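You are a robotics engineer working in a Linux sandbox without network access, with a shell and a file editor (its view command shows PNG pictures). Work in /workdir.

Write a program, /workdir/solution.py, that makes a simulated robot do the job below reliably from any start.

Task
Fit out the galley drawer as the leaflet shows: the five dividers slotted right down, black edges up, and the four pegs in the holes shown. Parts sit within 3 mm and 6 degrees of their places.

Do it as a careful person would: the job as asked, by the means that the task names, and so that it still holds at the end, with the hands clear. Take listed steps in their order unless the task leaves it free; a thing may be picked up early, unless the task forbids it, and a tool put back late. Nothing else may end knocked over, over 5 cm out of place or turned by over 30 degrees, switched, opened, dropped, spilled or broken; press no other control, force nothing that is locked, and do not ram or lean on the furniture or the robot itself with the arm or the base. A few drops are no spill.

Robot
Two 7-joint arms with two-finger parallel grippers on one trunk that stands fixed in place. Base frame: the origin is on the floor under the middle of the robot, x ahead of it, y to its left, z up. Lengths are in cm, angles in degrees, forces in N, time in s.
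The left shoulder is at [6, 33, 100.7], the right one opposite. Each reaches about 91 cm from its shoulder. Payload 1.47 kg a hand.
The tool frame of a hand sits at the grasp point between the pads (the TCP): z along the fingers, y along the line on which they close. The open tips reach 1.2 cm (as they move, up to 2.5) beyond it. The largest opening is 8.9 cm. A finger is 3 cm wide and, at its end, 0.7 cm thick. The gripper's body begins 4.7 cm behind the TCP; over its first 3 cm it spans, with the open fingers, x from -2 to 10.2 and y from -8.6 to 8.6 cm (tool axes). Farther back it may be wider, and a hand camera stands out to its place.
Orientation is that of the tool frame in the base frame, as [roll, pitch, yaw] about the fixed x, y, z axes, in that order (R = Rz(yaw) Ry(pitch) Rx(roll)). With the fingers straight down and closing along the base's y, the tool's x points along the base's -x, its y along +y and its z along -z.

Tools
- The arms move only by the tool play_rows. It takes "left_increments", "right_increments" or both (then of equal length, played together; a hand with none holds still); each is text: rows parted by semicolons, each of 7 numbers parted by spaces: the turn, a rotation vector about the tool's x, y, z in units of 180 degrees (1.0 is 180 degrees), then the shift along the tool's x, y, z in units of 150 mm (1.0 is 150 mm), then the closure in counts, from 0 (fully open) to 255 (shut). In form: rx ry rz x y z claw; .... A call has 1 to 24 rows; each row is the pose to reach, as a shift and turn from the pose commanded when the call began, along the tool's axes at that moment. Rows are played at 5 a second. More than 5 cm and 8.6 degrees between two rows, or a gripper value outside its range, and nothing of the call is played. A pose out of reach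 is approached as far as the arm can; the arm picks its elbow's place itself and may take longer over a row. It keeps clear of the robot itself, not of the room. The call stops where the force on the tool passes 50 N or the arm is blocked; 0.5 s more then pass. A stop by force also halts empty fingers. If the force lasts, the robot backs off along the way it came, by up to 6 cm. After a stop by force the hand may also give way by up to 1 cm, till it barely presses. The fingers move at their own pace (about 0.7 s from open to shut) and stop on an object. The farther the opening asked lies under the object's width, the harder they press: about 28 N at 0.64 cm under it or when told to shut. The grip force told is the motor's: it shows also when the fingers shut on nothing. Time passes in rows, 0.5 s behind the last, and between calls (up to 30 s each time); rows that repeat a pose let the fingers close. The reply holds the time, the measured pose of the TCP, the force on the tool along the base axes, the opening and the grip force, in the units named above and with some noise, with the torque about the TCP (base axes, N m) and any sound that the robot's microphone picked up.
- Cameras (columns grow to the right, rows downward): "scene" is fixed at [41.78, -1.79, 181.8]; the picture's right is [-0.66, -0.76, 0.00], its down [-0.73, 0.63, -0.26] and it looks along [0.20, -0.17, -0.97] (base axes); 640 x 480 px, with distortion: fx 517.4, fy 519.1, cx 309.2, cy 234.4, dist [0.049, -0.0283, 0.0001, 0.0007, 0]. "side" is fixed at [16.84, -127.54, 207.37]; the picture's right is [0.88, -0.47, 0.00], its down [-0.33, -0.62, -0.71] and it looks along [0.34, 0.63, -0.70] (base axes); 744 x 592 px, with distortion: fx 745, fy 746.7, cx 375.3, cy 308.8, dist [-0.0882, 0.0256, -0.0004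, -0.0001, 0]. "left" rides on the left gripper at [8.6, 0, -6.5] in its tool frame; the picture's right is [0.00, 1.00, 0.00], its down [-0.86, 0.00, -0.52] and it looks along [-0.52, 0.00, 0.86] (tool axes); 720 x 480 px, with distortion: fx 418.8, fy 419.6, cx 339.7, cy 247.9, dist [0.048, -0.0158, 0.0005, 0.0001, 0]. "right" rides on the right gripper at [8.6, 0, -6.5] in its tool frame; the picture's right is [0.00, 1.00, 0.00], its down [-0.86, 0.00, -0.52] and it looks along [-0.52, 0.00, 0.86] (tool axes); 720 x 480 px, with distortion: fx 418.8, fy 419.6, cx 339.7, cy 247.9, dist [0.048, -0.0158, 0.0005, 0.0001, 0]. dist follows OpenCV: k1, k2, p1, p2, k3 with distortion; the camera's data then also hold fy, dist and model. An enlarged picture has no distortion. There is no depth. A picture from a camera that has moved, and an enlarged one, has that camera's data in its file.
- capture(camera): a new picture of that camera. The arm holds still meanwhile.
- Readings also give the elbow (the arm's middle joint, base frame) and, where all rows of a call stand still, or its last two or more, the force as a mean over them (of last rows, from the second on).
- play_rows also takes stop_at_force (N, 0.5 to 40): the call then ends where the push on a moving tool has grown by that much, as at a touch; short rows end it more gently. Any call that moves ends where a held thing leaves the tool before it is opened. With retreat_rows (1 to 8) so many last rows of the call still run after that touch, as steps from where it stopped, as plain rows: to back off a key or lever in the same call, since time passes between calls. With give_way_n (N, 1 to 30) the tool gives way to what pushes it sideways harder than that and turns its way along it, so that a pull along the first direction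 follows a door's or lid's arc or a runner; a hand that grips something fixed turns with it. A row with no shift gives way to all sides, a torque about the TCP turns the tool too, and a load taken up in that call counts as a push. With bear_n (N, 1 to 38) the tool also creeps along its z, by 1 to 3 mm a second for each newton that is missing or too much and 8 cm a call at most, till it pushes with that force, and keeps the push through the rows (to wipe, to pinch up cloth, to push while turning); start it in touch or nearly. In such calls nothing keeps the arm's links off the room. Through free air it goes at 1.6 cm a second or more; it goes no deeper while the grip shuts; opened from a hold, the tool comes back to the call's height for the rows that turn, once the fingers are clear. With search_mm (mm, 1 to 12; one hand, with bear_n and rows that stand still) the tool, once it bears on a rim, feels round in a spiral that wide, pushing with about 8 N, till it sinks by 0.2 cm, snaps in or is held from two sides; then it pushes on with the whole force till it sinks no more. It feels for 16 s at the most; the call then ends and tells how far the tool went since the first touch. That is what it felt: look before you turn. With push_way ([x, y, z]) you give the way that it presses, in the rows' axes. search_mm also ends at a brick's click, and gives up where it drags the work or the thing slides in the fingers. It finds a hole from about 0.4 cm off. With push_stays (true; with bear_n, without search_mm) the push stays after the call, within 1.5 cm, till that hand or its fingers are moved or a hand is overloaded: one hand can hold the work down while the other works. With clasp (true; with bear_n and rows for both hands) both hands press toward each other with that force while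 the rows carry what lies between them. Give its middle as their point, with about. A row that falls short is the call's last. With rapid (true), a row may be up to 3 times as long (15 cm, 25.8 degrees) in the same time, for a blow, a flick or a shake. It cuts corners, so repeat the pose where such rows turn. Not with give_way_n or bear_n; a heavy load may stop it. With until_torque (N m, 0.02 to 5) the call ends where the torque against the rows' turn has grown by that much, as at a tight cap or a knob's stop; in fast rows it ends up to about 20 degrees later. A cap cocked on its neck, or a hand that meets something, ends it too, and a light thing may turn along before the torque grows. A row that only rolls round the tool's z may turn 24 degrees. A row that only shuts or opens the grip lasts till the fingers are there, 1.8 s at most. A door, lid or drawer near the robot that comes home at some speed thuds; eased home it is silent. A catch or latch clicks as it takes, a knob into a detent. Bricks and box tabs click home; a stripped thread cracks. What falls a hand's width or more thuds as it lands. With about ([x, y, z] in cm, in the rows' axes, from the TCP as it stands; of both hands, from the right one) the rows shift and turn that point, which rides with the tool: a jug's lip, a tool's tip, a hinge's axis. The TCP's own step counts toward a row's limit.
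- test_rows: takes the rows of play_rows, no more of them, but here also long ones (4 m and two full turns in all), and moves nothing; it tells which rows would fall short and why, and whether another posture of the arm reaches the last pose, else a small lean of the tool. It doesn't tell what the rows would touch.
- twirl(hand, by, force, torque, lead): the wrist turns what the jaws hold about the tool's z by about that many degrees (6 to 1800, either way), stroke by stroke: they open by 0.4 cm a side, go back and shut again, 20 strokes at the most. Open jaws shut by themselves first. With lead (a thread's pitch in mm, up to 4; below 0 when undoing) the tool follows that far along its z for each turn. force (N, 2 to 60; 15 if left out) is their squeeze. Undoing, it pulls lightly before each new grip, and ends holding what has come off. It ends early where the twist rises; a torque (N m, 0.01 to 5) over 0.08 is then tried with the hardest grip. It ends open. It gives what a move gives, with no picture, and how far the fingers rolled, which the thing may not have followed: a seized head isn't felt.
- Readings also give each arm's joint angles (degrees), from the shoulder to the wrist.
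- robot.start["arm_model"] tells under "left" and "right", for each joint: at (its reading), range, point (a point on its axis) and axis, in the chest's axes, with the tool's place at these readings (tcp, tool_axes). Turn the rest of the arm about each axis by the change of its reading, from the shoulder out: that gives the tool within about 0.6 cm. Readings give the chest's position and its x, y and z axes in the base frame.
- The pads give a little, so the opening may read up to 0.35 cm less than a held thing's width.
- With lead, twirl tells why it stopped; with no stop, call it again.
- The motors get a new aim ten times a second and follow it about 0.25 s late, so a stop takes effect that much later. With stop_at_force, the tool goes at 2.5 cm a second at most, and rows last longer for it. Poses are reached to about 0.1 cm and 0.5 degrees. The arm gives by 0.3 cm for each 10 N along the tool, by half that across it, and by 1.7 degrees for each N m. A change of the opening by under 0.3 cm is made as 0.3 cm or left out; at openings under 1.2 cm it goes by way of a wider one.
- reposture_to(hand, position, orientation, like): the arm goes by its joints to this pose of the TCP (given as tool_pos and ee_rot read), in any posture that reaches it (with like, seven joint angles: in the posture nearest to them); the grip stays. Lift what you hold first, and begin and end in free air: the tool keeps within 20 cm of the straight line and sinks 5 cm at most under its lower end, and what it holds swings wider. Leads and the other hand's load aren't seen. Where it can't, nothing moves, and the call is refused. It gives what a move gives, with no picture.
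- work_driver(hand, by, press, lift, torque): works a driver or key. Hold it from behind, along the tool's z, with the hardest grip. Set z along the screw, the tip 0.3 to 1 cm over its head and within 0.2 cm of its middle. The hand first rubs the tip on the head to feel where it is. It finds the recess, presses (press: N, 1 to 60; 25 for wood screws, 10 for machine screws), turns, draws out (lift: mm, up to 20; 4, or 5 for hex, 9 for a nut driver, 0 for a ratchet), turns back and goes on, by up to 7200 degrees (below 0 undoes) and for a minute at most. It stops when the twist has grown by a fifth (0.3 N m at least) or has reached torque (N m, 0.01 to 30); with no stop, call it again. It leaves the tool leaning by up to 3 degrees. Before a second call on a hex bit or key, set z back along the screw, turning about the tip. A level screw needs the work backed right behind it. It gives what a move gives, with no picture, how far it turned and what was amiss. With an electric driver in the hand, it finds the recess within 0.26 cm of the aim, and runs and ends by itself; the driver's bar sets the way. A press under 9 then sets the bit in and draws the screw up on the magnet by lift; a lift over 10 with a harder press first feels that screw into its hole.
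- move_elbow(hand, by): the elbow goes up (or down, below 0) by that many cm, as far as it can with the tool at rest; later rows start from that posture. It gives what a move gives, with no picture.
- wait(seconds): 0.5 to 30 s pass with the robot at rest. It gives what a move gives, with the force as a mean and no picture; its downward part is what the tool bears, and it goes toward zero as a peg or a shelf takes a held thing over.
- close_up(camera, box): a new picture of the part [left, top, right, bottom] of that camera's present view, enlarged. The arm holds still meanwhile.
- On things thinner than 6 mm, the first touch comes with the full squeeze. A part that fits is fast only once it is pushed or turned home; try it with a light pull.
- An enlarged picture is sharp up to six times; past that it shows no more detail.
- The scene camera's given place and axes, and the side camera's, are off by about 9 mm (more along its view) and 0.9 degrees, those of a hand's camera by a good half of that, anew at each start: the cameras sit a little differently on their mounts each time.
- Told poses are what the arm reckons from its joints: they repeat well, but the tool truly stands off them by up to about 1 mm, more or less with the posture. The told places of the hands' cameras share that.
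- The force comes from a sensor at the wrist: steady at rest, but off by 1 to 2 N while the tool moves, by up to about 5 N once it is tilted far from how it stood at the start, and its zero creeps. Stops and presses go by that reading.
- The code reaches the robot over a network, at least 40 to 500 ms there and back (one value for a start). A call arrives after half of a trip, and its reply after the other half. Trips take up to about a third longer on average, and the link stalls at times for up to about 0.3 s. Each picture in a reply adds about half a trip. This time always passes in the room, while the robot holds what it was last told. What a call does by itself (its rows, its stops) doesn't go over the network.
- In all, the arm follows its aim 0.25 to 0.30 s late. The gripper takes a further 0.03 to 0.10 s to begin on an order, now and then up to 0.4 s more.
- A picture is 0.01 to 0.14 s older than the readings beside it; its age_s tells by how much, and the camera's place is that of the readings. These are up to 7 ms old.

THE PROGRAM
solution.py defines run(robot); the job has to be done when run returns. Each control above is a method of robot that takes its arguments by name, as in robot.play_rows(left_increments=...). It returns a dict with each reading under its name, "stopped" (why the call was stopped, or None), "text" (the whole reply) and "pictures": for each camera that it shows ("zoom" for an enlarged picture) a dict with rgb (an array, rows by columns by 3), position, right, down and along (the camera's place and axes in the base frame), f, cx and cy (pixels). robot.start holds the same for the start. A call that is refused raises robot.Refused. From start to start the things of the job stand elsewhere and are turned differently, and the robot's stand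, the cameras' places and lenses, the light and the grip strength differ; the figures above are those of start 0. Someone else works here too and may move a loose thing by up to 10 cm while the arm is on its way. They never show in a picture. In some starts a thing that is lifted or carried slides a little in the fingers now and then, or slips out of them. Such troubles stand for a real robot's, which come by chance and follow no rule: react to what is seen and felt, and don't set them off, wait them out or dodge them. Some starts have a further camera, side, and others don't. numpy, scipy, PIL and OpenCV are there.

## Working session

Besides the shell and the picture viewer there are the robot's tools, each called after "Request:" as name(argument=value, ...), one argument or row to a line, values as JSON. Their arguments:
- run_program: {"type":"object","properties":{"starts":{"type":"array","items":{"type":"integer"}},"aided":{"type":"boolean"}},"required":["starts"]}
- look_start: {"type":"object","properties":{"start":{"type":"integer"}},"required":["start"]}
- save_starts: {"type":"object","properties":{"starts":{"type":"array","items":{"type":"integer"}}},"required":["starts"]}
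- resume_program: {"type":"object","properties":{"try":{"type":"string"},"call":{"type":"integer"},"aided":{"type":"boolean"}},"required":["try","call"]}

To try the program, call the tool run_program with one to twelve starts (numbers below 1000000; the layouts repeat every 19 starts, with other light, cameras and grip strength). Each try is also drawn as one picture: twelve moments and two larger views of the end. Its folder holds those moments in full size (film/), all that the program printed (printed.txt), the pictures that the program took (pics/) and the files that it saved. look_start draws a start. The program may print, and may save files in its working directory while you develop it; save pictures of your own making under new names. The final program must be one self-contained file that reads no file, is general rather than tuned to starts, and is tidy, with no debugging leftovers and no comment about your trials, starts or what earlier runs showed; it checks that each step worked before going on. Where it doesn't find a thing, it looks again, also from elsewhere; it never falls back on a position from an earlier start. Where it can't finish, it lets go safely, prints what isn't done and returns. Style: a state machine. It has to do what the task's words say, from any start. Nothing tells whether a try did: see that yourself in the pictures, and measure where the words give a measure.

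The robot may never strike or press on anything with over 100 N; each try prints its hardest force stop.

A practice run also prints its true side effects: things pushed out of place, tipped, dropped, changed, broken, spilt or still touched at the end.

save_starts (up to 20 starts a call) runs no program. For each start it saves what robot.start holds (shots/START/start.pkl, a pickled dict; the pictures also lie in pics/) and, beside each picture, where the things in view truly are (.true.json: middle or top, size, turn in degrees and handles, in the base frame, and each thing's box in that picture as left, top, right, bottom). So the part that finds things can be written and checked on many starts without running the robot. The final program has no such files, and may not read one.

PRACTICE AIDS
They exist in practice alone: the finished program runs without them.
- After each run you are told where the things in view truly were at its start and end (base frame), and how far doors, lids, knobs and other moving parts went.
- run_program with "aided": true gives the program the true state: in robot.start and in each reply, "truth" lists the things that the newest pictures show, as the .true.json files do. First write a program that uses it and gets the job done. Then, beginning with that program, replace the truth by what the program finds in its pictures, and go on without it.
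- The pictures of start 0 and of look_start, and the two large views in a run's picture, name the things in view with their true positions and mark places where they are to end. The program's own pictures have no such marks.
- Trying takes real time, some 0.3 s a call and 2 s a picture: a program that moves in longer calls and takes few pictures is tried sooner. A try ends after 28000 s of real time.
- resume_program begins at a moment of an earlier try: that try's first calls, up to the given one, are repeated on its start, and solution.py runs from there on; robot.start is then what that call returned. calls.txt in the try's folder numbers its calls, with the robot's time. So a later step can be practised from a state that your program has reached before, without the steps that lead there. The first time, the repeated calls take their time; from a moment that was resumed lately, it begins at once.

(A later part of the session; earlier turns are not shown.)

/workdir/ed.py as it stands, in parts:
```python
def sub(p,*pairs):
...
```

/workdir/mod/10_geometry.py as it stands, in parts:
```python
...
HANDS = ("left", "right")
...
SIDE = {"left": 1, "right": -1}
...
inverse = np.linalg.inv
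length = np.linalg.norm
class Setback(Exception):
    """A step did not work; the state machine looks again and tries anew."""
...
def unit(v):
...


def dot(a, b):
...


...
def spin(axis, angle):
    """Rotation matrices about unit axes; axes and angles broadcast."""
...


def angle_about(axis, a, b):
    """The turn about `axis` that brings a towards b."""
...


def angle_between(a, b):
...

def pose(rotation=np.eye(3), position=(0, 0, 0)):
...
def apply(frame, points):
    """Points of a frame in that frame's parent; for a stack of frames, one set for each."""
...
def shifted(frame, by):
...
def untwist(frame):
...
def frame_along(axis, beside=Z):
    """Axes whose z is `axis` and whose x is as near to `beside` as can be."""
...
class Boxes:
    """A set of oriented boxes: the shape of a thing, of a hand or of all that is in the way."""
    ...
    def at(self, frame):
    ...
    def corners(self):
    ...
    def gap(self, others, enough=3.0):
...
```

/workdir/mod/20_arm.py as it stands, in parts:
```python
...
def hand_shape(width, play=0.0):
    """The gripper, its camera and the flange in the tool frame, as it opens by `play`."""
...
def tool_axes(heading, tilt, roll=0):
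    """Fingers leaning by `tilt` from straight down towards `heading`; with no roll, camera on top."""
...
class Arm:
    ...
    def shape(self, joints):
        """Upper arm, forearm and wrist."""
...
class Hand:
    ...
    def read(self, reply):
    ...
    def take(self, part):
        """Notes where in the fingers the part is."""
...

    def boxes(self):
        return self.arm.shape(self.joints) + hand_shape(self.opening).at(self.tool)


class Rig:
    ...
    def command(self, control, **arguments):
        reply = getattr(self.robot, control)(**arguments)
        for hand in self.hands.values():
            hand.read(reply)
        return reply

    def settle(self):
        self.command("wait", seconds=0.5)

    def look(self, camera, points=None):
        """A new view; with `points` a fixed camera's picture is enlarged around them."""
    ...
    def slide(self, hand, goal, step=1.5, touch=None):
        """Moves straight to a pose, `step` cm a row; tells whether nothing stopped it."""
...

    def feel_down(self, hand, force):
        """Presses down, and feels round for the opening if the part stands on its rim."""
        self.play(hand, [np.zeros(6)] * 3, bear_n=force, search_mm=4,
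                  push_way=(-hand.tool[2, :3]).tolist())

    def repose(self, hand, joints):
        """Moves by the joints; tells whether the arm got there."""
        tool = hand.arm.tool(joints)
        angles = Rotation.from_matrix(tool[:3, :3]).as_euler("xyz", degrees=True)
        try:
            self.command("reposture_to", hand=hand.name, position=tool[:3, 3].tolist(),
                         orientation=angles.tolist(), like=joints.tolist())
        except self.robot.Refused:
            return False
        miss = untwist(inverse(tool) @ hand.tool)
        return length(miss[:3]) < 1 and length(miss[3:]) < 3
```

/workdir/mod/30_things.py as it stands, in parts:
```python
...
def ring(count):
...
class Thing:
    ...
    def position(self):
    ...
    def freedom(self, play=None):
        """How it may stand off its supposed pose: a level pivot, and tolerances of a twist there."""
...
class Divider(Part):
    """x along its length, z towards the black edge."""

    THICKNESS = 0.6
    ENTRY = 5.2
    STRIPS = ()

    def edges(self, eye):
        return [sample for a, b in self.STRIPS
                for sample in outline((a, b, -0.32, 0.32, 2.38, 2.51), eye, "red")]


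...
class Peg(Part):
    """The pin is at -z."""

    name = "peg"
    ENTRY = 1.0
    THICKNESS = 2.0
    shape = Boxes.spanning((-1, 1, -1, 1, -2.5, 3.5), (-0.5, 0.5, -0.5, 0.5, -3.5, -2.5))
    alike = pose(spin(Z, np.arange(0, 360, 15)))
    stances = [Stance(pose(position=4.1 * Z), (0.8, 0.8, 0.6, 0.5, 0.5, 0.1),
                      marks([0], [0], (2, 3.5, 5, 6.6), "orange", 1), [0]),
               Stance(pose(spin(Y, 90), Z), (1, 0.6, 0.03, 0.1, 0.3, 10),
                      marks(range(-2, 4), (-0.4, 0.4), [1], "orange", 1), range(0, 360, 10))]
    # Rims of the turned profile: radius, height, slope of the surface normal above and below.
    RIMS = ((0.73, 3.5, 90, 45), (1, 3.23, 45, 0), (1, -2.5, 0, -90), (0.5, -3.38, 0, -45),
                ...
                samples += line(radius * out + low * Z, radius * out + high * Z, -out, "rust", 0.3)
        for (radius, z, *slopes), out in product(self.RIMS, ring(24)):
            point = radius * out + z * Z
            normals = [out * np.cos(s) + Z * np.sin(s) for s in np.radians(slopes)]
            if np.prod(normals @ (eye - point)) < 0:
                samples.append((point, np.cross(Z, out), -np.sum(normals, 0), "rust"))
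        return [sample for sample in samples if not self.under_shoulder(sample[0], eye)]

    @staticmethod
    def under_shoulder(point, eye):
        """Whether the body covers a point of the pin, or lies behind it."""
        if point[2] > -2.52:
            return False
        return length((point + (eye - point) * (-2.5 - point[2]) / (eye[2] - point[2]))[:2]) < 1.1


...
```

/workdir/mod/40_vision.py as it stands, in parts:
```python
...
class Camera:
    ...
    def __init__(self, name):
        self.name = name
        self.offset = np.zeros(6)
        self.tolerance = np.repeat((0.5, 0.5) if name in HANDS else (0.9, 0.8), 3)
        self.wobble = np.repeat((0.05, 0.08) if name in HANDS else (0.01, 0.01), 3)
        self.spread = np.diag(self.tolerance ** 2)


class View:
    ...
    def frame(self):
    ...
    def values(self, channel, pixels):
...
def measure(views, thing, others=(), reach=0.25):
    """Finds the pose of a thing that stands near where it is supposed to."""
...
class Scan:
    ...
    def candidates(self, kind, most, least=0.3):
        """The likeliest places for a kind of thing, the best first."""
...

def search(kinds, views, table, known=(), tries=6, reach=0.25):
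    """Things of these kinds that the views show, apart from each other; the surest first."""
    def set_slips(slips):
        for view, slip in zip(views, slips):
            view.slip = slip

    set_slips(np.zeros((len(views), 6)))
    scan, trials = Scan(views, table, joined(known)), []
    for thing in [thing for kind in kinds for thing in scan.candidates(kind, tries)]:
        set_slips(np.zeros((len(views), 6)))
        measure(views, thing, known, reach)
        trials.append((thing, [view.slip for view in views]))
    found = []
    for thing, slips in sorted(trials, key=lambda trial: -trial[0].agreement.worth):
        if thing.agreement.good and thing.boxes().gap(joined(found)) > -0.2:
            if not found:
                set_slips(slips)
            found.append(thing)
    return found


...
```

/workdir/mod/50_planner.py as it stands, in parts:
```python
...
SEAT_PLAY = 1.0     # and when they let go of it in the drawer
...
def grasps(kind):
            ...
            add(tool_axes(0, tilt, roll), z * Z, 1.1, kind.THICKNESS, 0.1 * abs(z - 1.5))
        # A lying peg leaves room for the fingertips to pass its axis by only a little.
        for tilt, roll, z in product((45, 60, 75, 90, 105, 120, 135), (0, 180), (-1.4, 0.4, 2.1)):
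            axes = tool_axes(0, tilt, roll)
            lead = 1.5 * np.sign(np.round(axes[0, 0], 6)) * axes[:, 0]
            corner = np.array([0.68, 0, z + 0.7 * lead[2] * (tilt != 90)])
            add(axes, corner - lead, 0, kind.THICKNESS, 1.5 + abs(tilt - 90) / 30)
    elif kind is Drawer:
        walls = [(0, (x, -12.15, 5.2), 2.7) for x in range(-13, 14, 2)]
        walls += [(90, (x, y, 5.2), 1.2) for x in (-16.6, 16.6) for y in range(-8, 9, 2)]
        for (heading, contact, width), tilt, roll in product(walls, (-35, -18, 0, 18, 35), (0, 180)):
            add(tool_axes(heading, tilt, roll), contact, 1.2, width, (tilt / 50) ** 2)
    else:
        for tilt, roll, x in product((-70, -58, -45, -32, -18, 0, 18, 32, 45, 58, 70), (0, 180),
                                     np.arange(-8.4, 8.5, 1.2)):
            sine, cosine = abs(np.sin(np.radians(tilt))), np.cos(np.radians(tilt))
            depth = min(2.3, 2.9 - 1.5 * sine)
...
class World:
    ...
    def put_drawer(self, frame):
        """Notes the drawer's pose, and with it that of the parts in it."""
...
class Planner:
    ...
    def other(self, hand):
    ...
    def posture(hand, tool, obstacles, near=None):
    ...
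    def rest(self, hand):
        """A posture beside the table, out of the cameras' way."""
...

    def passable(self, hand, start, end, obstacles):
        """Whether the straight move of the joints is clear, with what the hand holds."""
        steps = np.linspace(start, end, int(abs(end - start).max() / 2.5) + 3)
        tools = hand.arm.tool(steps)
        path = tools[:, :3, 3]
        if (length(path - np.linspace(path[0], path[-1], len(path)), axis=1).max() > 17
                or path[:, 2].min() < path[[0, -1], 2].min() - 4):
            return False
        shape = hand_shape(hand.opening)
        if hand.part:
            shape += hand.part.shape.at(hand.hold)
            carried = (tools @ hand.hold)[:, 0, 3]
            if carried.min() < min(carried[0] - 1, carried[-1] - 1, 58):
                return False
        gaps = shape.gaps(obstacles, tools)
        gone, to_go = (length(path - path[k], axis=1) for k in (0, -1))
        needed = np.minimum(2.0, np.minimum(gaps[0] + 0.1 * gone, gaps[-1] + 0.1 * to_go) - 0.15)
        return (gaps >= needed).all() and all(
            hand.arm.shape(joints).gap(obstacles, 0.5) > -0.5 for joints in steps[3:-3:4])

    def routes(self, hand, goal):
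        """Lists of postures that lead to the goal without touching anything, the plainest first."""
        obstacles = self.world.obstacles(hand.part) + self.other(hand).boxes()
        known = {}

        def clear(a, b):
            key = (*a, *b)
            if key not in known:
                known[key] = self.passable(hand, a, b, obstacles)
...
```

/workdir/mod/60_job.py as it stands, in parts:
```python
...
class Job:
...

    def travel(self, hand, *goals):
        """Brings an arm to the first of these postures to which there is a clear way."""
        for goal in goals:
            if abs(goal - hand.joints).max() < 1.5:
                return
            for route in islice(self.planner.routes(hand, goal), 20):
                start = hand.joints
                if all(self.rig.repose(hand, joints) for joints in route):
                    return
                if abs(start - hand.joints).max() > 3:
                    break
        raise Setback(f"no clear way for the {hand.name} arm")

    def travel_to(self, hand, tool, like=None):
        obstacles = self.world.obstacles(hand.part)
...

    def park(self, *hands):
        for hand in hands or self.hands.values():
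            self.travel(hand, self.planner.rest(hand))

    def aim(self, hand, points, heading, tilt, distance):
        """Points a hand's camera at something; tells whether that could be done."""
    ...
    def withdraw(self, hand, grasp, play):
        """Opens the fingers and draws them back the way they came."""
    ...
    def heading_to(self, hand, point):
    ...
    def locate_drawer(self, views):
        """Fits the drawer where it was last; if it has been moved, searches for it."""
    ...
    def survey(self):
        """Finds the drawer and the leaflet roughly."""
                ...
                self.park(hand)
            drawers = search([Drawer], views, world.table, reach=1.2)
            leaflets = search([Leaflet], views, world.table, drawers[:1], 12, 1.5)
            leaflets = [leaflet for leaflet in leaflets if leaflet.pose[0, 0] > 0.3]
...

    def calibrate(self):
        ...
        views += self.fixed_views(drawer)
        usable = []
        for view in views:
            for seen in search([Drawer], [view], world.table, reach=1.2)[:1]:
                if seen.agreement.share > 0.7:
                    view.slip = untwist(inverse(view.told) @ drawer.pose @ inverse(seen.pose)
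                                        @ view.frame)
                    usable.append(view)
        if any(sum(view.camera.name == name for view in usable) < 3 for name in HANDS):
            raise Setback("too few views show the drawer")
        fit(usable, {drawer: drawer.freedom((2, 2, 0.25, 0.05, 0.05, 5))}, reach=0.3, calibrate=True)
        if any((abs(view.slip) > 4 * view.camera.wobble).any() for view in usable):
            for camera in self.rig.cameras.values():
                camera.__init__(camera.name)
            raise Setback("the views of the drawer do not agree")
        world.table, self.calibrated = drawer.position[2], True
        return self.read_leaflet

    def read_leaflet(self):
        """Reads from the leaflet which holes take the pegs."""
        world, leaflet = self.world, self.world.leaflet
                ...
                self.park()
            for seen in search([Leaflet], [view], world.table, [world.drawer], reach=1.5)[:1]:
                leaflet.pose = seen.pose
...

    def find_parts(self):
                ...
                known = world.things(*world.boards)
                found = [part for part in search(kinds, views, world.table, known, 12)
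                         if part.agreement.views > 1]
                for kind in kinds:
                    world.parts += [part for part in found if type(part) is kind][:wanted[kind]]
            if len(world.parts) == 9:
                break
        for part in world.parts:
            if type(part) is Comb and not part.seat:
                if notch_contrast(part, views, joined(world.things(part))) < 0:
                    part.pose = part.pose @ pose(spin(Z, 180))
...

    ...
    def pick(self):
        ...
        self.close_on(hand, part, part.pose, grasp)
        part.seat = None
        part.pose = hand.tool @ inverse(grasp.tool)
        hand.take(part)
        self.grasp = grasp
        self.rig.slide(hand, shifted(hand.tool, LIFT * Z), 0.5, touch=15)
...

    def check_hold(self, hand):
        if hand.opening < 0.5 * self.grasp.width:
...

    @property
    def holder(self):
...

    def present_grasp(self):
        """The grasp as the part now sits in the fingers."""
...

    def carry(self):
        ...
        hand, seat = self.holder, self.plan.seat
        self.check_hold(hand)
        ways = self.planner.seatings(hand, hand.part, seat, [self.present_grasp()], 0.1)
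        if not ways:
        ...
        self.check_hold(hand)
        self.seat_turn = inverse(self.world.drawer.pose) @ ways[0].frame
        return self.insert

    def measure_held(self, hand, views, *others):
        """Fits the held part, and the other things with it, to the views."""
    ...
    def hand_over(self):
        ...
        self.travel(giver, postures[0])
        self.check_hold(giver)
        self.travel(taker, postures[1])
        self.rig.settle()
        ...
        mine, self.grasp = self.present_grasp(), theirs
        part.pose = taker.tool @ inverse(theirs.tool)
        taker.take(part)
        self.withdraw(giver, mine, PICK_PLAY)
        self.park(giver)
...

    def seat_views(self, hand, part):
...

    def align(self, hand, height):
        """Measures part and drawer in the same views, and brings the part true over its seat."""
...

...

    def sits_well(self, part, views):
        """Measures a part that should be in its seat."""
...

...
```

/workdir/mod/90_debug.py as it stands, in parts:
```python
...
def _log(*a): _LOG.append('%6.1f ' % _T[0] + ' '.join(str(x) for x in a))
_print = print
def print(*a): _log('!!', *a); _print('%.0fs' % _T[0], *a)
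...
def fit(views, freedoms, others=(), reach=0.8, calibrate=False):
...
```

```bash
cd /workdir && cat mod/90_debug.py; cat build.sh; cat ed.py; cat lg; cat dev.py; cat util.py; ls tmp runs | head -100; cat tmp/x.py
```

```text
# ======== DEV ONLY
import pickle as _pk, time as _tm, traceback as _tb
np.set_printoptions(precision=2, suppress=True, linewidth=200)
_LOG = []; _FITS = []; _J = [None]; _T = [0]; _TRUTH = [None]; _NP = [0]
def _log(*a): _LOG.append('%6.1f ' % _T[0] + ' '.join(str(x) for x in a))
_print = print
def print(*a): _log('!!', *a); _print('%.0fs' % _T[0], *a)
def _wrap(cls, name, after):
    f = getattr(cls, name)
    def g(self, *a, **k):
        r = f(self, *a, **k); after(self, r, *a, **k); return r
    g.__name__ = name; setattr(cls, name, g)
def _cmd(self, r, control, **k):
    _T[0] = r['time_s']
    if r.get('stopped'): _log('   STOP', control, r['stopped'])
    for key in r:
        if 'sound' in key and r[key]: _log('   SOUND', r[key])
_wrap(Rig, 'command', _cmd)
_c0 = Rig.command
def _c1(self, control, **k):
    try: r = _c0(self, control, **k)
    except self.robot.Refused as e:
        _log('   REFUSED', control, e, self.hands[k['hand']].joints.round() if 'hand' in k else '', np.round(k.get('like', 0))); raise
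    if 'search_mm' in k: _log('   FEEL', r['text'][:260].replace(chr(10), ' | '), [h.tool[:3, 3] for h in self.hands.values()])
    return r
Rig.command = _c1
_wrap(Rig, 'slide', lambda s, r, h, g, *a, **k: _log('  slide', h.name, r, 'to', g[:3, 3], 'err', h.tool[:3, 3] - g[:3, 3], 'rot %.2f' % length(untwist(inverse(g) @ h.tool)[3:]), 'F', h.force, 'w', h.opening, 'slack %.1f' % h.arm.slack(h.tool)))
_wrap(Rig, 'grip', lambda s, r, h, o: _log('  grip', h.name, round(o, 1), '->', h.opening, h.force))
_wrap(Rig, 'repose', lambda s, r, h, q: _log('  repose', h.name, r, h.tool[:3, 3].round(), 'dq %.0f' % abs(q - h.joints).max(), 'w', h.opening))
_vi = View.__init__
def _vinit(self, camera, picture, shape):
    _vi(self, camera, picture, shape); self.index = _NP[0]; _NP[0] += 1
    _PICS.append(dict({k: v for k, v in picture.items() if k != 'rgb'}, cam=camera.name, png=cv2.imencode('.jpg', picture['rgb'][..., ::-1], [1, 97, cv2.IMWRITE_JPEG_SAMPLING_FACTOR, cv2.IMWRITE_JPEG_SAMPLING_FACTOR_444])[1], shape=(shape.frames, shape.halves), t=_T[0]))
_PICS = []; View.__init__ = _vinit
_fit = fit; _QUIET = [0]
def fit(views, freedoms, others=(), reach=0.8, calibrate=False):
    before = {t: t.pose for t in freedoms}
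    r = _fit(views, freedoms, others, reach, calibrate)
    if not _QUIET[0]:
        _FITS.append(dict(views=[(v.index, v.camera.offset, v.camera.spread, v.slip) for v in views], things=[(type(t).__name__, before[t], t.pose, freedoms[t]) for t in freedoms], others=[(type(t).__name__, t.pose, t.shape.frames, t.shape.halves) for t in others if t not in freedoms], reach=reach))
        _log(' fit#%d' % (len(_FITS) - 1), [v.index for v in views], *['%s %.2f/%d/%d d=%s' % (t.name[:5], *r[t], np.r_[t.position - before[t][:3, 3], untwist(t.pose @ inverse(before[t]))[3:]]) for t in freedoms])
    return r
_search = search
def search(kinds, views, *a, **k):
    _QUIET[0] += 1
    try: r = _search(kinds, views, *a, **k)
    finally: _QUIET[0] -= 1
    _log(' search', [v.index for v in views], *['%s%s %.2f/%d/%d' % (t.name[:3], t.position.round(1), *t.agreement) for t in r[:7]])
    return r
def _state(name):
    f = getattr(Job, name)
    def g(self):
        p = self.plan
        _log('STATE', name, *(['%s %s cost %.1f tool' % (p.hand.name, p.seat, p.cost), p.access.grasp.tool[:3, 3], p.access.grasp.tool[:3, 2]] if name in ('pick', 'move_drawer') else []))
        if _STOP(self, name): return None
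        return f(self)
    g.__name__ = name; setattr(Job, name, g)
def _STOP(job, name): return False
for _n in 'survey calibrate read_leaflet find_parts choose move_drawer pick carry hand_over insert put_drawer_back recover finish inspect press set_down'.split():
    if hasattr(Job, _n): _state(_n)
_wrap(Job, 'calibrate', lambda s, r: _log('CAL', s.world.drawer.position, *['%s %s' % (n, c.offset) for n, c in s.rig.cameras.items()]))
_wrap(Job, 'read_leaflet', lambda s, r: _log('HOLES', [tuple(x.frame[:2, 3].tolist()) for x in s.seats[5:]]))
def run(robot):
    job = Job(robot); t0 = _tm.process_time()
    try: job.run()
    except Exception: _log(_tb.format_exc()); _print(_tb.format_exc()[-600:])
    finally:
        _print('END t=%.0f cpu=%.0f setbacks=%d open=%d' % (_T[0], _tm.process_time() - t0, job.setbacks, len(job.open_seats())))
        open('log.txt', 'w').write('\n'.join(_LOG) + '\n'); _pk.dump((_PICS, _FITS), open('fits.pkl', 'wb'))
#!/bin/bash
cd /workdir
if [ "$1" = final ]; then cat mod/[0-8]*.py > solution.py; else cat mod/[0-8]*.py mod/90_debug.py $1 > solution.py; fi
python -c "import ast;ast.parse(open('solution.py').read())" && wc -l solution.py
def sub(p,*pairs):
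    p='/workdir/mod/'+[f for f in __import__('os').listdir('/workdir/mod') if f.startswith(p)][0]
    s=open(p).read()
    for a,b in pairs:
        if isinstance(a,tuple):
            i=s.index(a[0]); j=s.index(a[1],i) if a[1] else len(s); s=s[:i]+b+s[j:]
        else:
            assert s.count(a)==1,(a,s.count(a)); s=s.replace(a,b)
    open(p,'w').write(s)
#!/bin/bash
# lg run start pattern before after [max]
grep -m${6:-1} -B${4:-6} -A${5:-0} -E "$3" /workdir/runs/$(printf %03d $1)_start$2/log.txt | sed 's/  */ /g; s/\[ /[/g; s/ \]/]/g' | cut -c1-${W:-210}
import sys,glob
sys.path.insert(0,'/workdir')
from util import *
for _f in sorted(glob.glob('/workdir/mod/[0-8]*.py')): exec(compile(open(_f).read(),_f,'exec'))
np.set_printoptions(precision=2,suppress=True,linewidth=160)
def pin(p,P):
    d=np.asarray(P)-p['position']; z=np.maximum(d@np.array(p['along']),.5)
    return np.stack([p['f']*(d@np.array(p['right']))/z+p['cx'],p['f']*(d@np.array(p['down']))/z+p['cy']],-1)
def drawboxes(im,p,B,col=(0,255,0)):
    for c in B.corners():
        u=np.clip(pin(p,c),-5000,5000).round().astype(int)
        for i in range(8):
            for b in(1,2,4):
                if not i&b: cv2.line(im,tuple(map(int,u[i])),tuple(map(int,u[i|b])),col,1,cv2.LINE_AA)
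    return im
def yaw_of(T): return np.degrees(np.arctan2(T[1,0],T[0,0]))
def drawedges(v,rgb,things,sc=1,scenery=None):
    im=cv2.resize(rgb,None,fx=sc,fy=sc,interpolation=cv2.INTER_CUBIC)
    for t in things:
        if not hasattr(t,'edges'): continue
        P=apply(t.pose,np.array([e[0] for e in t.edges(apply(inverse(t.pose),v.frame[:3,3]))]))
        sc_=sum((o.boxes() for o in things if o is not t or t.hides_own_edges),Boxes())
        for u in v.project(P[v.shows(P,sc_)]): cv2.circle(im,(int(round((u[0]+.5)*sc-.5)),int(round((u[1]+.5)*sc-.5))),2,(0,255,255),-1)
    return im
def robot_shape(s):
    B=Boxes()
    for h in HANDS:
        a=Arm(s,h); q=s[h+'_joint angles']; B=B+a.shape(q)+hand_shape(s[h+'_grip_width']).at(a.tool(q))
    return B
def true_drawer(t):
    R=spin(Z,t['yaw']); return pose(R,np.r_[t['centre'][:2],74]+1.05*R[:,1])
Seat_=namedtuple('Seat_','kind frame')
def true_world(i):
    s=load(i); tr=truth(i); w=World(); w.drawer=Drawer(true_drawer([t for t in tr if t['name']=='galley drawer'][0]))
    for t in tr:
        if t['name']=='cross divider': w.parts.append(Cross(pose(spin(Z,t['yaw']),t['centre'])))
        if t['name']=='comb divider': w.parts.append(Comb(pose(spin(Z,t['yaw']),t['centre'])))
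        if t['name']=='bowl peg':
            R=spin(Z,t['yaw']+90)@spin(Y,90) if t['tilt']>45 else np.eye(3)
            w.parts.append(Peg(pose(R,t['centre'])))
    for kind,off,hl,hw in((Cross,0,12.5,7.5),(Comb,-3,11.5,8)):
        g=[p for p in w.parts if type(p) is kind]; R=g[0].pose[:3,:3]; c=np.mean([p.position for p in g],0)+off*R[:,1]; c[2]=74
        w.boards.append(Board(pose(R,c),hl,hw))
    v=View(Camera('scene'),s['pictures']['scene'],robot_shape(s)); d=search([Drawer],[v],74)[0]; l=(search([Leaflet],[v],74,[d],reach=1.5) or Scan([v],74,d.boxes()).candidates(Leaflet,1))[0]
    fit([v],{d:d.freedom(),l:l.freedom()}); l.pose=w.drawer.pose@inverse(d.pose)@l.pose; w.leaflet=l
    return s,w

# ---- replay of logged runs
class Replay:
    def __init__(s,run,start='*'):
        s.dir=glob.glob('/workdir/runs/%03d_start%s'%(run,start))[0]; s.P,s.F=pickle.load(open(s.dir+'/fits.pkl','rb')); s.cams={}
    def rgb(s,k): return cv2.imdecode(s.P[k]['png'],1)[...,::-1].copy()
    def view(s,k):
        p=s.P[k]; c=s.cams.setdefault(p['cam'],Camera(p['cam'])); v=View(c,dict(p,rgb=s.rgb(k)),Boxes(*p['shape'])); v.index=k; return v
    def load(s,n,after=False):
        f=s.F[n]; views=[]
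        for k,off,spread,slip in f['views']:
            v=s.view(k); v.camera.offset=off; v.camera.spread=spread; v.slip=slip*after; views.append(v)
        fr={globals()[t](a if after else b):free for t,b,a,free in f['things']}; others=[]
        for t,p,frames,halves in f['others']:
            o=Board(p,1,1) if t=='Board' else globals()[t](p); o.shape=Boxes(frames,halves); others.append(o)
        return views,fr,others,f['reach']
    def draw(s,views,things,others,path,cols=2,size=(720,480),crop=None):
        ims=[]
        for v in views:
            im=drawedges(v,s.rgb(v.index),list(things)+list(others),2)
            if crop is not None:
                u=v.project(crop)*2; lo=np.clip(u.min(0)-40,0,v.size*2-50).astype(int); hi=np.clip(u.max(0)+40,lo+50,v.size*2).astype(int); im=im[lo[1]:hi[1],lo[0]:hi[0]]
            k=min(size[0]/im.shape[1],size[1]/im.shape[0]); im=cv2.resize(im,None,fx=k,fy=k,interpolation=cv2.INTER_AREA if k<1 else cv2.INTER_CUBIC)
            ims.append(label(im,'%d %s'%(v.index,v.camera.name)))
        sheet(ims,cols,path)
    def recal(s):
        views,fr,others,reach=s.load(0,True); d=list(fr)[0]
        for c in s.cams.values(): c.spread=np.diag(c.tolerance**2)
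        fit(views,{d:d.freedom((2,2,.25,.05,.05,5))},reach=.3,calibrate=True); return d
import pickle, json, cv2, numpy as np, glob
def load(i): return pickle.load(open(f'/workdir/shots/{i}/start.pkl','rb'))
def truth(i):
    out={}
    for f in glob.glob(f'/workdir/shots/{i}/pics/*.true.json'):
        for t in json.load(open(f))['things']:
            out[(t['name'],tuple(t['centre']))]=t
    return list(out.values())
def sheet(ims,cols,path,size=None):
    if size: ims=[cv2.resize(i,size,interpolation=cv2.INTER_AREA if i.shape[1]>size[0] else cv2.INTER_CUBIC) for i in ims]
    h=max(i.shape[0] for i in ims); w=max(i.shape[1] for i in ims)
    rows=(len(ims)+cols-1)//cols
    S=np.zeros((rows*h,cols*w,3),np.uint8)
    for k,i in enumerate(ims):
        if i.ndim==2: i=np.dstack([i]*3)
        S[k//cols*h:k//cols*h+i.shape[0],k%cols*w:k%cols*w+i.shape[1]]=i
    cv2.imwrite(path,S[:,:,::-1])
def runpics(d):
    out=[]
    for f in sorted(glob.glob(d+'/pics/*.png')):
        p=json.load(open(f[:-4]+'.json')); p['rgb']=cv2.imread(f)[:,:,::-1].copy(); p['name']=f.split('/')[-1][:-4]; p['cam']=p['name'].split('_')[1]
        out.append(p)
    return out
def label(im,t):
    im=im.copy(); cv2.putText(im,str(t),(5,25),0,.8,(255,0,255),2); return im
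runs:
002_start4
003_start1
003_start10
003_start15
003_start18
003_start2
003_start5
003_start7
003_start9
004_start9
005_start9
006_start9
007_start16
008_start1
008_start16
009_start1
009_start16
010_start0
010_start10
010_start11
010_start12
010_start2
010_start3
010_start4
010_start5
010_start6
010_start7
010_start8
010_start9

tmp:
X.pkl
a.png
a1.py
a2.py
a3.py
b.png
cal7.pkl
cams9.pkl
k1.py
k2.py
m1.py
m2.py
m3.py
m4.py
o1
o2
scenes0.png
scenes1.png
scenes2.png
scenes3.png
slides.py
t1.py
t2.py
t3.py
t4.py
t5.py
t6.py
t7.py
x.py
Job.MOST_SETBACKS=4
```

View /workdir/start0/pics/000_side.png

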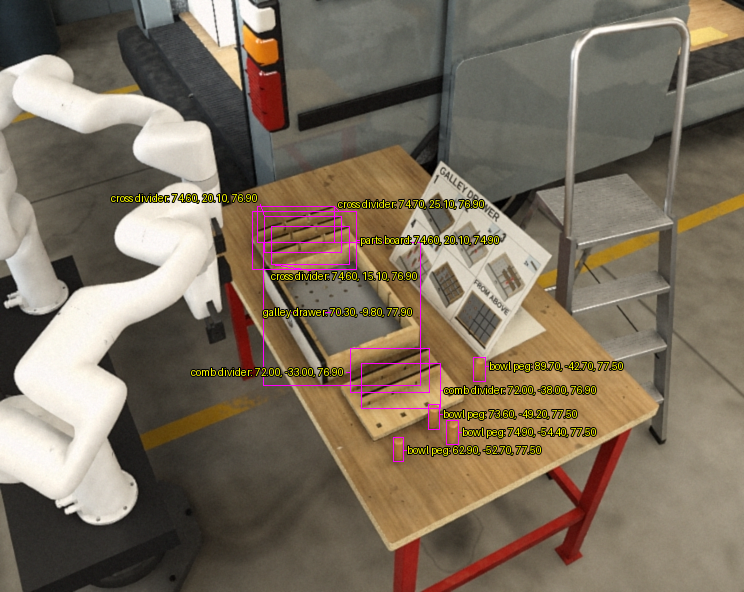

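```bash
cd /workdir && cat tmp/t5.py; grep -h REFUSED runs/010_*/log.txt | sed 's/  */ /g' | cut -c1-260 | sort -u -k3 | head -12; ls runs/010_start2
```

```text
exec(open('/workdir/dev.py').read())
import time
def desc(g):
    T=g.tool; return 't%d%s x%.1f'%(round(angle_about(-Y,-Z,T[:3,2])),'' if T[1,1]<0 else 'r',(T[:3,3]+1.3*T[:3,2])[0])
for i in map(int,sys.argv[1:]):
    s,w=true_world(i); H={h:Hand(h,s) for h in HANDS}; P=Planner(w,H); t0=time.time(); out=[]
    if w.leaflet.position[0]<80: w.leaflet.pose=pose(spin(Z,-7),(95,-11,74))
    for h in H.values(): h.joints=P.rest(h); h.tool=h.arm.tool(h.joints)
    seats=divider_seats()+[Seat(Peg,u,v) for v in(4,-4) for u in(-13.5,-6.5)]; home=w.drawer.pose
    spare=[Seat(Peg,*h) for h in ((-6.5,-8),(-10,-8),(-10,0),(-6.5,0))]
    for n,seat in enumerate(seats):
        jobs=[j for k in(Cross,Comb,Peg) for j in zip([p for p in w.parts if type(p) is k and not p.seat],[x for x in seats[n:] if x.kind is k])]
        for g in P.handy_drawer_poses(home,jobs):
            m=P.drawer_move(g)
            if m: out.append('MOVE %s %s %.0f %s'%(m.hand.name[0],(g-home)[:2,3],yaw_of(g)-yaw_of(home),m.access.grasp.tool[:2,3].round())); w.put_drawer(g); break
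        loose=[p for p in w.parts if type(p) is seat.kind and not p.seat]
        r=cheapest([P.pickup(p,p.pose,seat) for p in loose]); o=''
        if not r and seat.kind is Peg: r=cheapest([P.pickup_by_stage(p,seat,spare) for p in loose]); o='S'
        if not r: out.append('NONE'); continue
        h,a,part=r.hand,r.access,r.part; d=P.seatings(h,part,r.seat,[a.grasp]); o+='%s %s c%.1f'%(h.name[0],desc(a.grasp),r.cost)
        if not d:
            pl=[(x.cost,x.grasp) for x in P.seatings(P.other(h),part,seat)]; m=[P.meeting(h,part,a.grasp,g) for c,g in P.partners(part,a.grasp,pl)[:3]]; o+=' H'+''.join('+' if x else '!' for x in m)
        out.append(o); part.seat=seat; w.put_drawer(w.drawer.pose)
    print(i,'%.0fs'%(time.time()-t0),'|'.join(out), 'back',bool(P.drawer_move(home)))
 139.1 REFUSED reposture_to it found no way there; nothing moved [ -10. 30. 26. 94. -24. 44. -154.] [ 4. -3. 10. 119. 44. 43. 16.]
 142.0 REFUSED reposture_to it found no way there; nothing moved [ -11. 25. 28. 93. -21. 49. -156.] [ 32. 9. -18. 115. 52. 39. 8.]
 143.7 REFUSED reposture_to it found no way there; nothing moved [ -11. 25. 28. 93. -21. 49. -156.] [ 4. -3. 10. 119. 44. 43. 16.]
 145.3 REFUSED reposture_to it found no way there; nothing moved [ -12. 21. 30. 90. -18. 55. -158.] [ 32. 9. -18. 115. 52. 39. 8.]
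 148.3 REFUSED reposture_to it found no way there; nothing moved [ -13. 18. 31. 86. -16. 62. -160.] [ 44. 16. -31. 114. 65. 39. -2.]
 137.6 REFUSED reposture_to it found no way there; nothing moved [ -8. 36. 24. 93. -27. 39. -151.] [ 25. -15. -12. 121. 34. 50. 26.]
 137.6 REFUSED reposture_to it found no way there; nothing moved [ -8. 36. 24. 93. -27. 39. -151.] [ 4. -3. 10. 119. 44. 43. 16.]
 435.8 REFUSED reposture_to it found no way there; nothing moved [ 16. 27. -11. 150. 4. -61. 5.] [ 10. 29. 35. 91. 65. 21. -92.]
 372.1 REFUSED reposture_to it found no way there; nothing moved [-11. 18. -4. 143. -18. -48. 8.] [ -9. 23. 38. 98. 66. 36. -100.]
 372.1 REFUSED reposture_to it found no way there; nothing moved [-11. 18. -4. 143. -18. -48. 8.] [ 3. 21. 23. 97. 73. 41. -102.]
 373.5 REFUSED reposture_to it found no way there; nothing moved [-12. 8. -4. 146. -22. -40. 11.] [ -9. 23. 38. 98. 66. 36. -100.]
calls.txt
film
film.png
fits.pkl
log.txt
pics
printed.txt
solution.py
```

```bash
cd /workdir && cat > tmp/e1.py <<'EOF'
import sys; sys.path.insert(0,'/workdir')
from ed import sub
sub('20',
(('    def feel_down(self',None),'''    def repose(self, hand, joints):
        """Moves the joints straight to a posture, in short legs; tells whether the tool got there."""
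        path = hand.arm.tool(np.linspace(hand.joints, joints, 9))[:, :3, 3]
        swing, middle = abs(joints - hand.joints).max(), (hand.joints + joints) / 2
        if (swing > 75 or length(path - np.linspace(path[0], path[-1], 9), axis=1).max() > 12
                or path[:, 2].min() < path[[0, -1], 2].min() - 3):
            return self.repose_by(hand, middle, joints)
        tool = hand.arm.tool(joints)
        angles = Rotation.from_matrix(tool[:3, :3]).as_euler("xyz", degrees=True)
        try:
            self.command("reposture_to", hand=hand.name, position=tool[:3, 3].tolist(),
                         orientation=angles.tolist(), like=joints.tolist())
        except self.robot.Refused:
            if swing > 20:
                return self.repose_by(hand, middle, joints)
            self.slide(hand, tool, 1.0, touch=15)
        miss = untwist(inverse(tool) @ hand.tool)
        return length(miss[:3]) < 1 and length(miss[3:]) < 3

    def repose_by(self, hand, *route):
        """Goes through postures; gives up where the arm strays from them."""
        return (all(self.repose(hand, joints) and abs(joints - hand.joints).max() < 10
                    for joints in route[:-1]) and self.repose(hand, route[-1]))


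'''),
('''        for hand in self.hands.values():
            hand.read(reply)
        return reply
''','''        for hand in self.hands.values():
            hand.read(reply)
        for hand in self.hands.values():
            if hand.part and hand.opening < 0.3:
                name, hand.part = hand.part.name, None
                raise Setback(f"the {name} has slipped from the fingers")
        return reply
'''))
sub('40',
('''def search(kinds, views, table, known=(), tries=6, reach=0.25):''','''def search(kinds, views, table, known=(), tries=3, reaches=(0.45, 0.8, 1.4)):'''),
('''    for thing in [thing for kind in kinds for thing in scan.candidates(kind, tries)]:
        set_slips(np.zeros((len(views), 6)))
        measure(views, thing, known, reach)
        trials.append((thing, [view.slip for view in views]))
''','''    for kind in kinds:
        for candidate, reach in product(scan.candidates(kind, tries), reaches):
            set_slips(np.zeros((len(views), 6)))
            thing = kind(candidate.pose, candidate.play)
            measure(views, thing, known, reach)
            trials.append((thing, [view.slip for view in views]))
'''))
sub('50',
('for x in range(-13, 14, 2)]','for x in range(-13, 14, 2) if abs(x) > 4]'),
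(('        if (length(path - np.linspace(path[0]','        shape = hand_shape(hand.opening)'),'''        if path[:, 0].min() < min(path[[0, -1], 0].min() - 1, 28):
            return False
'''),
('''                return False
        gaps = shape''','''                return False
            if any(hand.part.shape.at(tool @ hand.hold).gap(hand.arm.shape(joints)) < 0
                   for tool, joints in zip(tools[3:-3:4], steps[3:-3:4])):
                return False
        gaps = shape'''),
(('    def routes(self',None),'''    def route(self, hand, goal):
        """Postures that lead to the goal without touching anything, or None."""
        obstacles = self.world.obstacles(hand.part) + self.other(hand).boxes()
        known, random = {}, np.random.default_rng(0)

        def clear(a, b):
            key = (*a, *b)
            if key not in known:
                known[key] = self.passable(hand, a, b, obstacles)
            return known[key]

        def exits(end):
            """Ways out of an end of the route: none, or by a posture higher up or farther back."""
            tool = hand.arm.tool(end)
            inward = unit((hand.arm.shoulder - tool[:3, 3]) * (1, 1, 0))
            shifts = [5 * Z + inward, 11 * Z + 5 * inward, 18 * Z + 10 * inward, -8 * tool[:3, 2]]
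            postures = [self.posture(hand, shifted(tool, by), obstacles, end) for by in shifts]
            return [[]] + [[joints] for joints in postures if joints is not None and clear(end, joints)]

        def middles():
            """No posture half way, then high ones over the table, then any."""
            yield []
            half = (hand.joints + goal) / 2
            tool = hand.arm.tool(half)
            spot = (60, tool[1, 3] / 2 + 12 * SIDE[hand.name], self.world.table + 32)
            upright = tool_axes(angle_about(Z, X, tool[:3, 0] + tool[:3, 2]), 10)
            for axes in (tool[:3, :3], upright):
                joints = self.posture(hand, pose(axes, spot), obstacles, half)
                if joints is not None:
                    yield [joints]
            yield [self.rest(hand)]
            for _ in range(60):
                yield [np.clip(half + random.normal(size=7) * 25, *(hand.arm.range + (10, -10)).T)]

        if clear(hand.joints, goal):
            return [goal]
        pairs = sorted(product(enumerate(exits(hand.joints)), enumerate(exits(goal))),
                       key=lambda pair: pair[0][0] + pair[1][0])
        for middle in middles():
            for (_, first), (_, last) in pairs:
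                way = (first or [hand.joints]) + middle + (last or [goal])
                if all(map(clear, way, way[1:])):
                    return first + middle + last + [goal]
        return None


'''),
('''        gaps = shape.gaps(obstacles, tools)
        gone''','''        gaps = shape.gaps(obstacles, tools)
        if (gaps[[0, -1]] < [-np.inf, -0.5]).any():
            return False
        gone'''))
sub('60',
(('    def travel(self','    def travel_to'),'''    def travel(self, hand, *goals):
        """Brings an arm to the first of these postures to which there is a clear way."""
        for goal in goals:
            for _ in range(3):
                route = [] if abs(goal - hand.joints).max() < 1.5 else self.planner.route(hand, goal)
                if route is None:
                    break
                if not route or self.rig.repose_by(hand, *route):
                    return
        raise Setback(f"no clear way for the {hand.name} arm")

'''),
('''        for hand in hands or self.hands.values():
            self.travel(hand, self.planner.rest(hand))
''','''        """Brings arms to rest; one whose way is barred goes after the other."""
        hands = list(hands or self.hands.values())
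        if len(hands) > 1 and not self.planner.route(hands[0], self.planner.rest(hands[0])):
            hands.reverse()
        for hand in hands:
            self.travel(hand, self.planner.rest(hand))
'''),
('''search([Drawer], views, world.table, reach=1.2)
            leaflets = search([Leaflet], views, world.table, drawers[:1], 12, 1.5)''','''search([Drawer], views, world.table)
            leaflets = search([Leaflet], views, world.table, drawers[:1], 12, [1.5])'''),
(('        usable = []','        world.table, self.calibrated'),'''        usable = []
        for view in views:
            for seen in search([Drawer], [view], world.table)[:1]:
                miss = untwist(inverse(drawer.pose) @ seen.pose)
                if seen.agreement.share > 0.75 and length(miss[:3]) < 7 and length(miss[3:]) < 10:
                    view.slip = untwist(inverse(view.told) @ drawer.pose @ inverse(seen.pose)
                                        @ view.frame)
                    usable.append(view)
        names = [view.camera.name for view in usable]
        if "scene" not in names or any(names.count(name) < 3 for name in HANDS):
            raise Setback("too few views show the drawer")
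        fit(usable, {drawer: drawer.freedom((4, 4, 0.25, 0.05, 0.05, 5))}, reach=0.3, calibrate=True)
        if any((abs(view.slip) > 4 * view.camera.wobble).any()
               or (abs(view.camera.offset) > 4.5 * view.camera.tolerance).any() for view in usable):
            for camera in self.rig.cameras.values():
                camera.forget()
            raise Setback("the views of the drawer do not agree")
        self.rig.fixed = {name: view for name, view in self.rig.fixed.items() if name in names}
'''),
('[world.drawer], reach=1.5)[:1]','[world.drawer], 6, [1.5])[:1]'),
('search(kinds, views, world.table, known, 12)','search(kinds, views, world.table, known, 12, [0.25])'),
('''        part.seat = None
        part.pose = hand.tool @ inverse(grasp.tool)
        hand.take(part)
''','''        part.seat = None
        hand.take(part)
'''),
(('    def check_hold','    @property'),''),
('''        self.check_hold(hand)
        ways =''','''        ways ='''),
('''        self.check_hold(hand)
        self.seat_turn''','''        self.seat_turn'''),
('''        self.check_hold(giver)
''',''),
('''        part.pose = taker.tool @ inverse(theirs.tool)
        taker.take(part)
        self.withdraw''','''        taker.take(part)
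        self.withdraw'''),
(('    def align(self','    def sits_well'),'''    def align(self, hand, height, aside=(0, 0, 0)):
        """Measures part and drawer in the same views, and brings the part true over its seat.

        Returns False where either has shifted so much that the way in must be planned anew.
        """
        drawer, part, hold = self.world.drawer, hand.part, hand.hold
        for _ in range(4):
            views, last = self.seat_views(hand, part), drawer.pose
            self.locate_drawer(views)
            if length(drawer.position - last[:3, 3]) > 1:
                return False
            self.measure_held(hand, views, drawer)
            self.world.put_drawer(drawer.pose)
            slid = untwist(inverse(hold) @ hand.hold)
            if length(slid[:3]) > 0.4 or length(slid[3:]) > 3:
                return False
            goal = shifted(drawer.pose @ self.seat_turn, height * Z + aside)
            if type(part) is Peg:
                goal = part.stood_like(goal)
            feet = part.shape.corners()[-1, ::2]
            miss = apply(goal, feet) - apply(part.pose, feet)
            if not self.rig.slide(hand, goal @ inverse(hand.hold), 0.3, touch=8):
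                raise Setback(f"the {part.name} touched something over the drawer")
            if abs(miss[:, :2]).max() < 0.2 and np.ptp(miss[:, 2]) < 0.3:
                break
        return True

    def insert(self):
        """Lowers the part into its seat and lets go; where it stands on a rim, tries close by."""
        hand, seat = self.holder, self.plan.seat
        part, helper = hand.part, self.planner.other(hand)
        goal = self.world.drawer.pose @ self.seat_turn
        natural = spin(Z, self.heading_to(helper, goal[:3, 3])) @ X
        across = hand.tool[:3, 1] * np.sign(dot(hand.tool[:3, 1], natural))
        points = apply(shifted(goal, (part.ENTRY + 1) * Z), part.shape.corners().reshape(-1, 3))
        self.helped = self.aim(helper, points, angle_about(Z, X, across + natural), 35, 30)
        if type(part) is Peg and not self.align(hand, part.ENTRY + 1.5):
            return self.carry
        for aside in (0 * Z, 0 * Z, *0.14 * ring(4), *0.25 * ring(6)):
            if not self.align(hand, part.ENTRY + part.HOVER, aside):
                return self.carry
            above = hand.tool
            self.rig.slide(hand, shifted(above, (goal[2, 3] - 0.1 - part.position[2]) * Z), 0.15, touch=8)
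            if part.position[2] - goal[2, 3] < 0.2:
                break
            self.rig.slide(hand, above, 0.4)
        else:
            raise Setback(f"the {part.name} does not go down")
        grasp = self.present_grasp()
        part.seat = seat
        self.world.put_drawer(self.world.drawer.pose)
        self.withdraw(hand, grasp, SEAT_PLAY)
        views = self.seat_views(hand, part)
        self.locate_drawer(views)
        if not self.sits_well(part, views):
            raise Setback(f"the {part.name} is not in its place")
        self.park(helper, hand)
        return self.choose

'''))
sub('40',('''        self.offset = np.zeros(6)
        self.tolerance''','''        self.tolerance'''),
('''        self.spread = np.diag(self.tolerance ** 2)
''','''        self.forget()

    def forget(self):
        self.offset, self.spread = np.zeros(6), np.diag(self.tolerance ** 2)
'''))
sub('30',('''    ENTRY = 5.2
''','''    ENTRY, HOVER = 5.2, 0.8
'''),('''    ENTRY = 1.0
''','''    ENTRY, HOVER = 1.0, 0.4
'''),
('''    @staticmethod
    def under_shoulder''','''    def stood_like(self, goal):
        """The pose with the pin's tip as at `goal`, turned no more than is needed to stand upright."""
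        lean = angle_between(self.pose[:3, 2], goal[:3, 2])
        axes = self.pose[:3, :3] if lean < 1.5 else frame_along(goal[:3, 2], self.pose[:3, 0])
        return pose(axes, apply(goal, -3.5 * Z) + 3.5 * axes[:, 2])

    @staticmethod
    def under_shoulder'''))
sub('50',('''        if (gaps[[0, -1]] < [-np.inf, -0.5]).any():
            return False
''','''        if gaps[-1] < min(gaps[0] - 0.15, -0.5):
            return False
'''))
sub('90',("def print(*a): _log('!!', *a); _print('%.0fs' % _T[0], *a)","def print(*a):\n    _log('!!', *a)\n    if not str(a[0]).startswith('Not done'): _print('%.0fs' % _T[0], *a)"),
("""        _log('   REFUSED', control, e, self.hands[k['hand']].joints.round() if 'hand' in k else '', np.round(k.get('like', 0))); raise
""","""        _log('   REFUSED', control, e, self.hands[k['hand']].joints.round() if 'hand' in k else '', np.round(k.get('like', 0))); raise
    except Setback:
        _log('   SLIP in', control, *[(h.name, h.tool[:3, 3].round(1), h.tool[:3, 2]) for h in self.hands.values()]); raise
"""))
EOF
python tmp/e1.py && grep -n "check_hold\|feel_down\|routes" mod/*.py; ./build.sh tmp/x.py
```

```text
1899 solution.py
```

```bash
cd /workdir && cat > tmp/e1.py <<'EOF'
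import sys; sys.path.insert(0,'/workdir')
from ed import sub
sub('50',
(('    def passable(self','    def route(self'),'''    @staticmethod
    def passable(hand, start, end, obstacles):
        """Whether the straight move of the joints is clear, with what the hand holds."""
        steps = np.linspace(start, end, int(abs(end - start).max() / 2.5) + 3)
        tools = hand.arm.tool(steps)
        path, edge = tools[:, :3, 3], 58 if hand.part else 28
        if path[:, 0].min() < min(path[[0, -1], 0].min() - 1, edge):
            return False
        gaps = hand.shape().gaps(obstacles, tools)
        gone, to_go = (length(path - path[k], axis=1) for k in (0, -1))
        needed = np.minimum(2.0, np.minimum(gaps[0] + 0.1 * gone, gaps[-1] + 0.1 * to_go) - 0.15)
        if (gaps < needed).any():
            return False
        for joints, tool in zip(steps[3:-3:4], tools[3:-3:4]):
            load = hand.part.shape.at(tool @ hand.hold) if hand.part else Boxes()
            if hand.arm.shape(joints).gap(obstacles + load, 0.5) < -0.5:
                return False
        return True

'''),
('''        def exits(end):''','''        def free(joints):
            return (joints is not None and hand.arm.shape(joints).gap(obstacles) > 0
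                    and hand.shape().at(hand.arm.tool(joints)).gap(obstacles) > 1.5
                    and (not hand.part or hand.arm.tool(joints)[0, 3] > 55))

        def exits(end):'''),
('if joints is not None and clear(end, joints)]','if free(joints) and clear(end, joints)]'),
('''                joints = self.posture(hand, pose(axes, spot), obstacles, half)
                if joints is not None:
                    yield [joints]
''','''                yield [self.posture(hand, pose(axes, spot), obstacles, half)]
'''),
('''        for middle in middles():
''','''        for middle in (middle for middle in middles() if all(map(free, middle))):
'''))
sub('20',('''    def boxes(self):
        return self.arm.shape''','''    def shape(self):
        """The hand and what it holds, in the tool frame."""
        return hand_shape(self.opening) + (self.part.shape.at(self.hold) if self.part else Boxes())

    def boxes(self):
        return self.arm.shape'''))
EOF
python tmp/e1.py && ./build.sh tmp/x.py
```

```text
1901 solution.py
```

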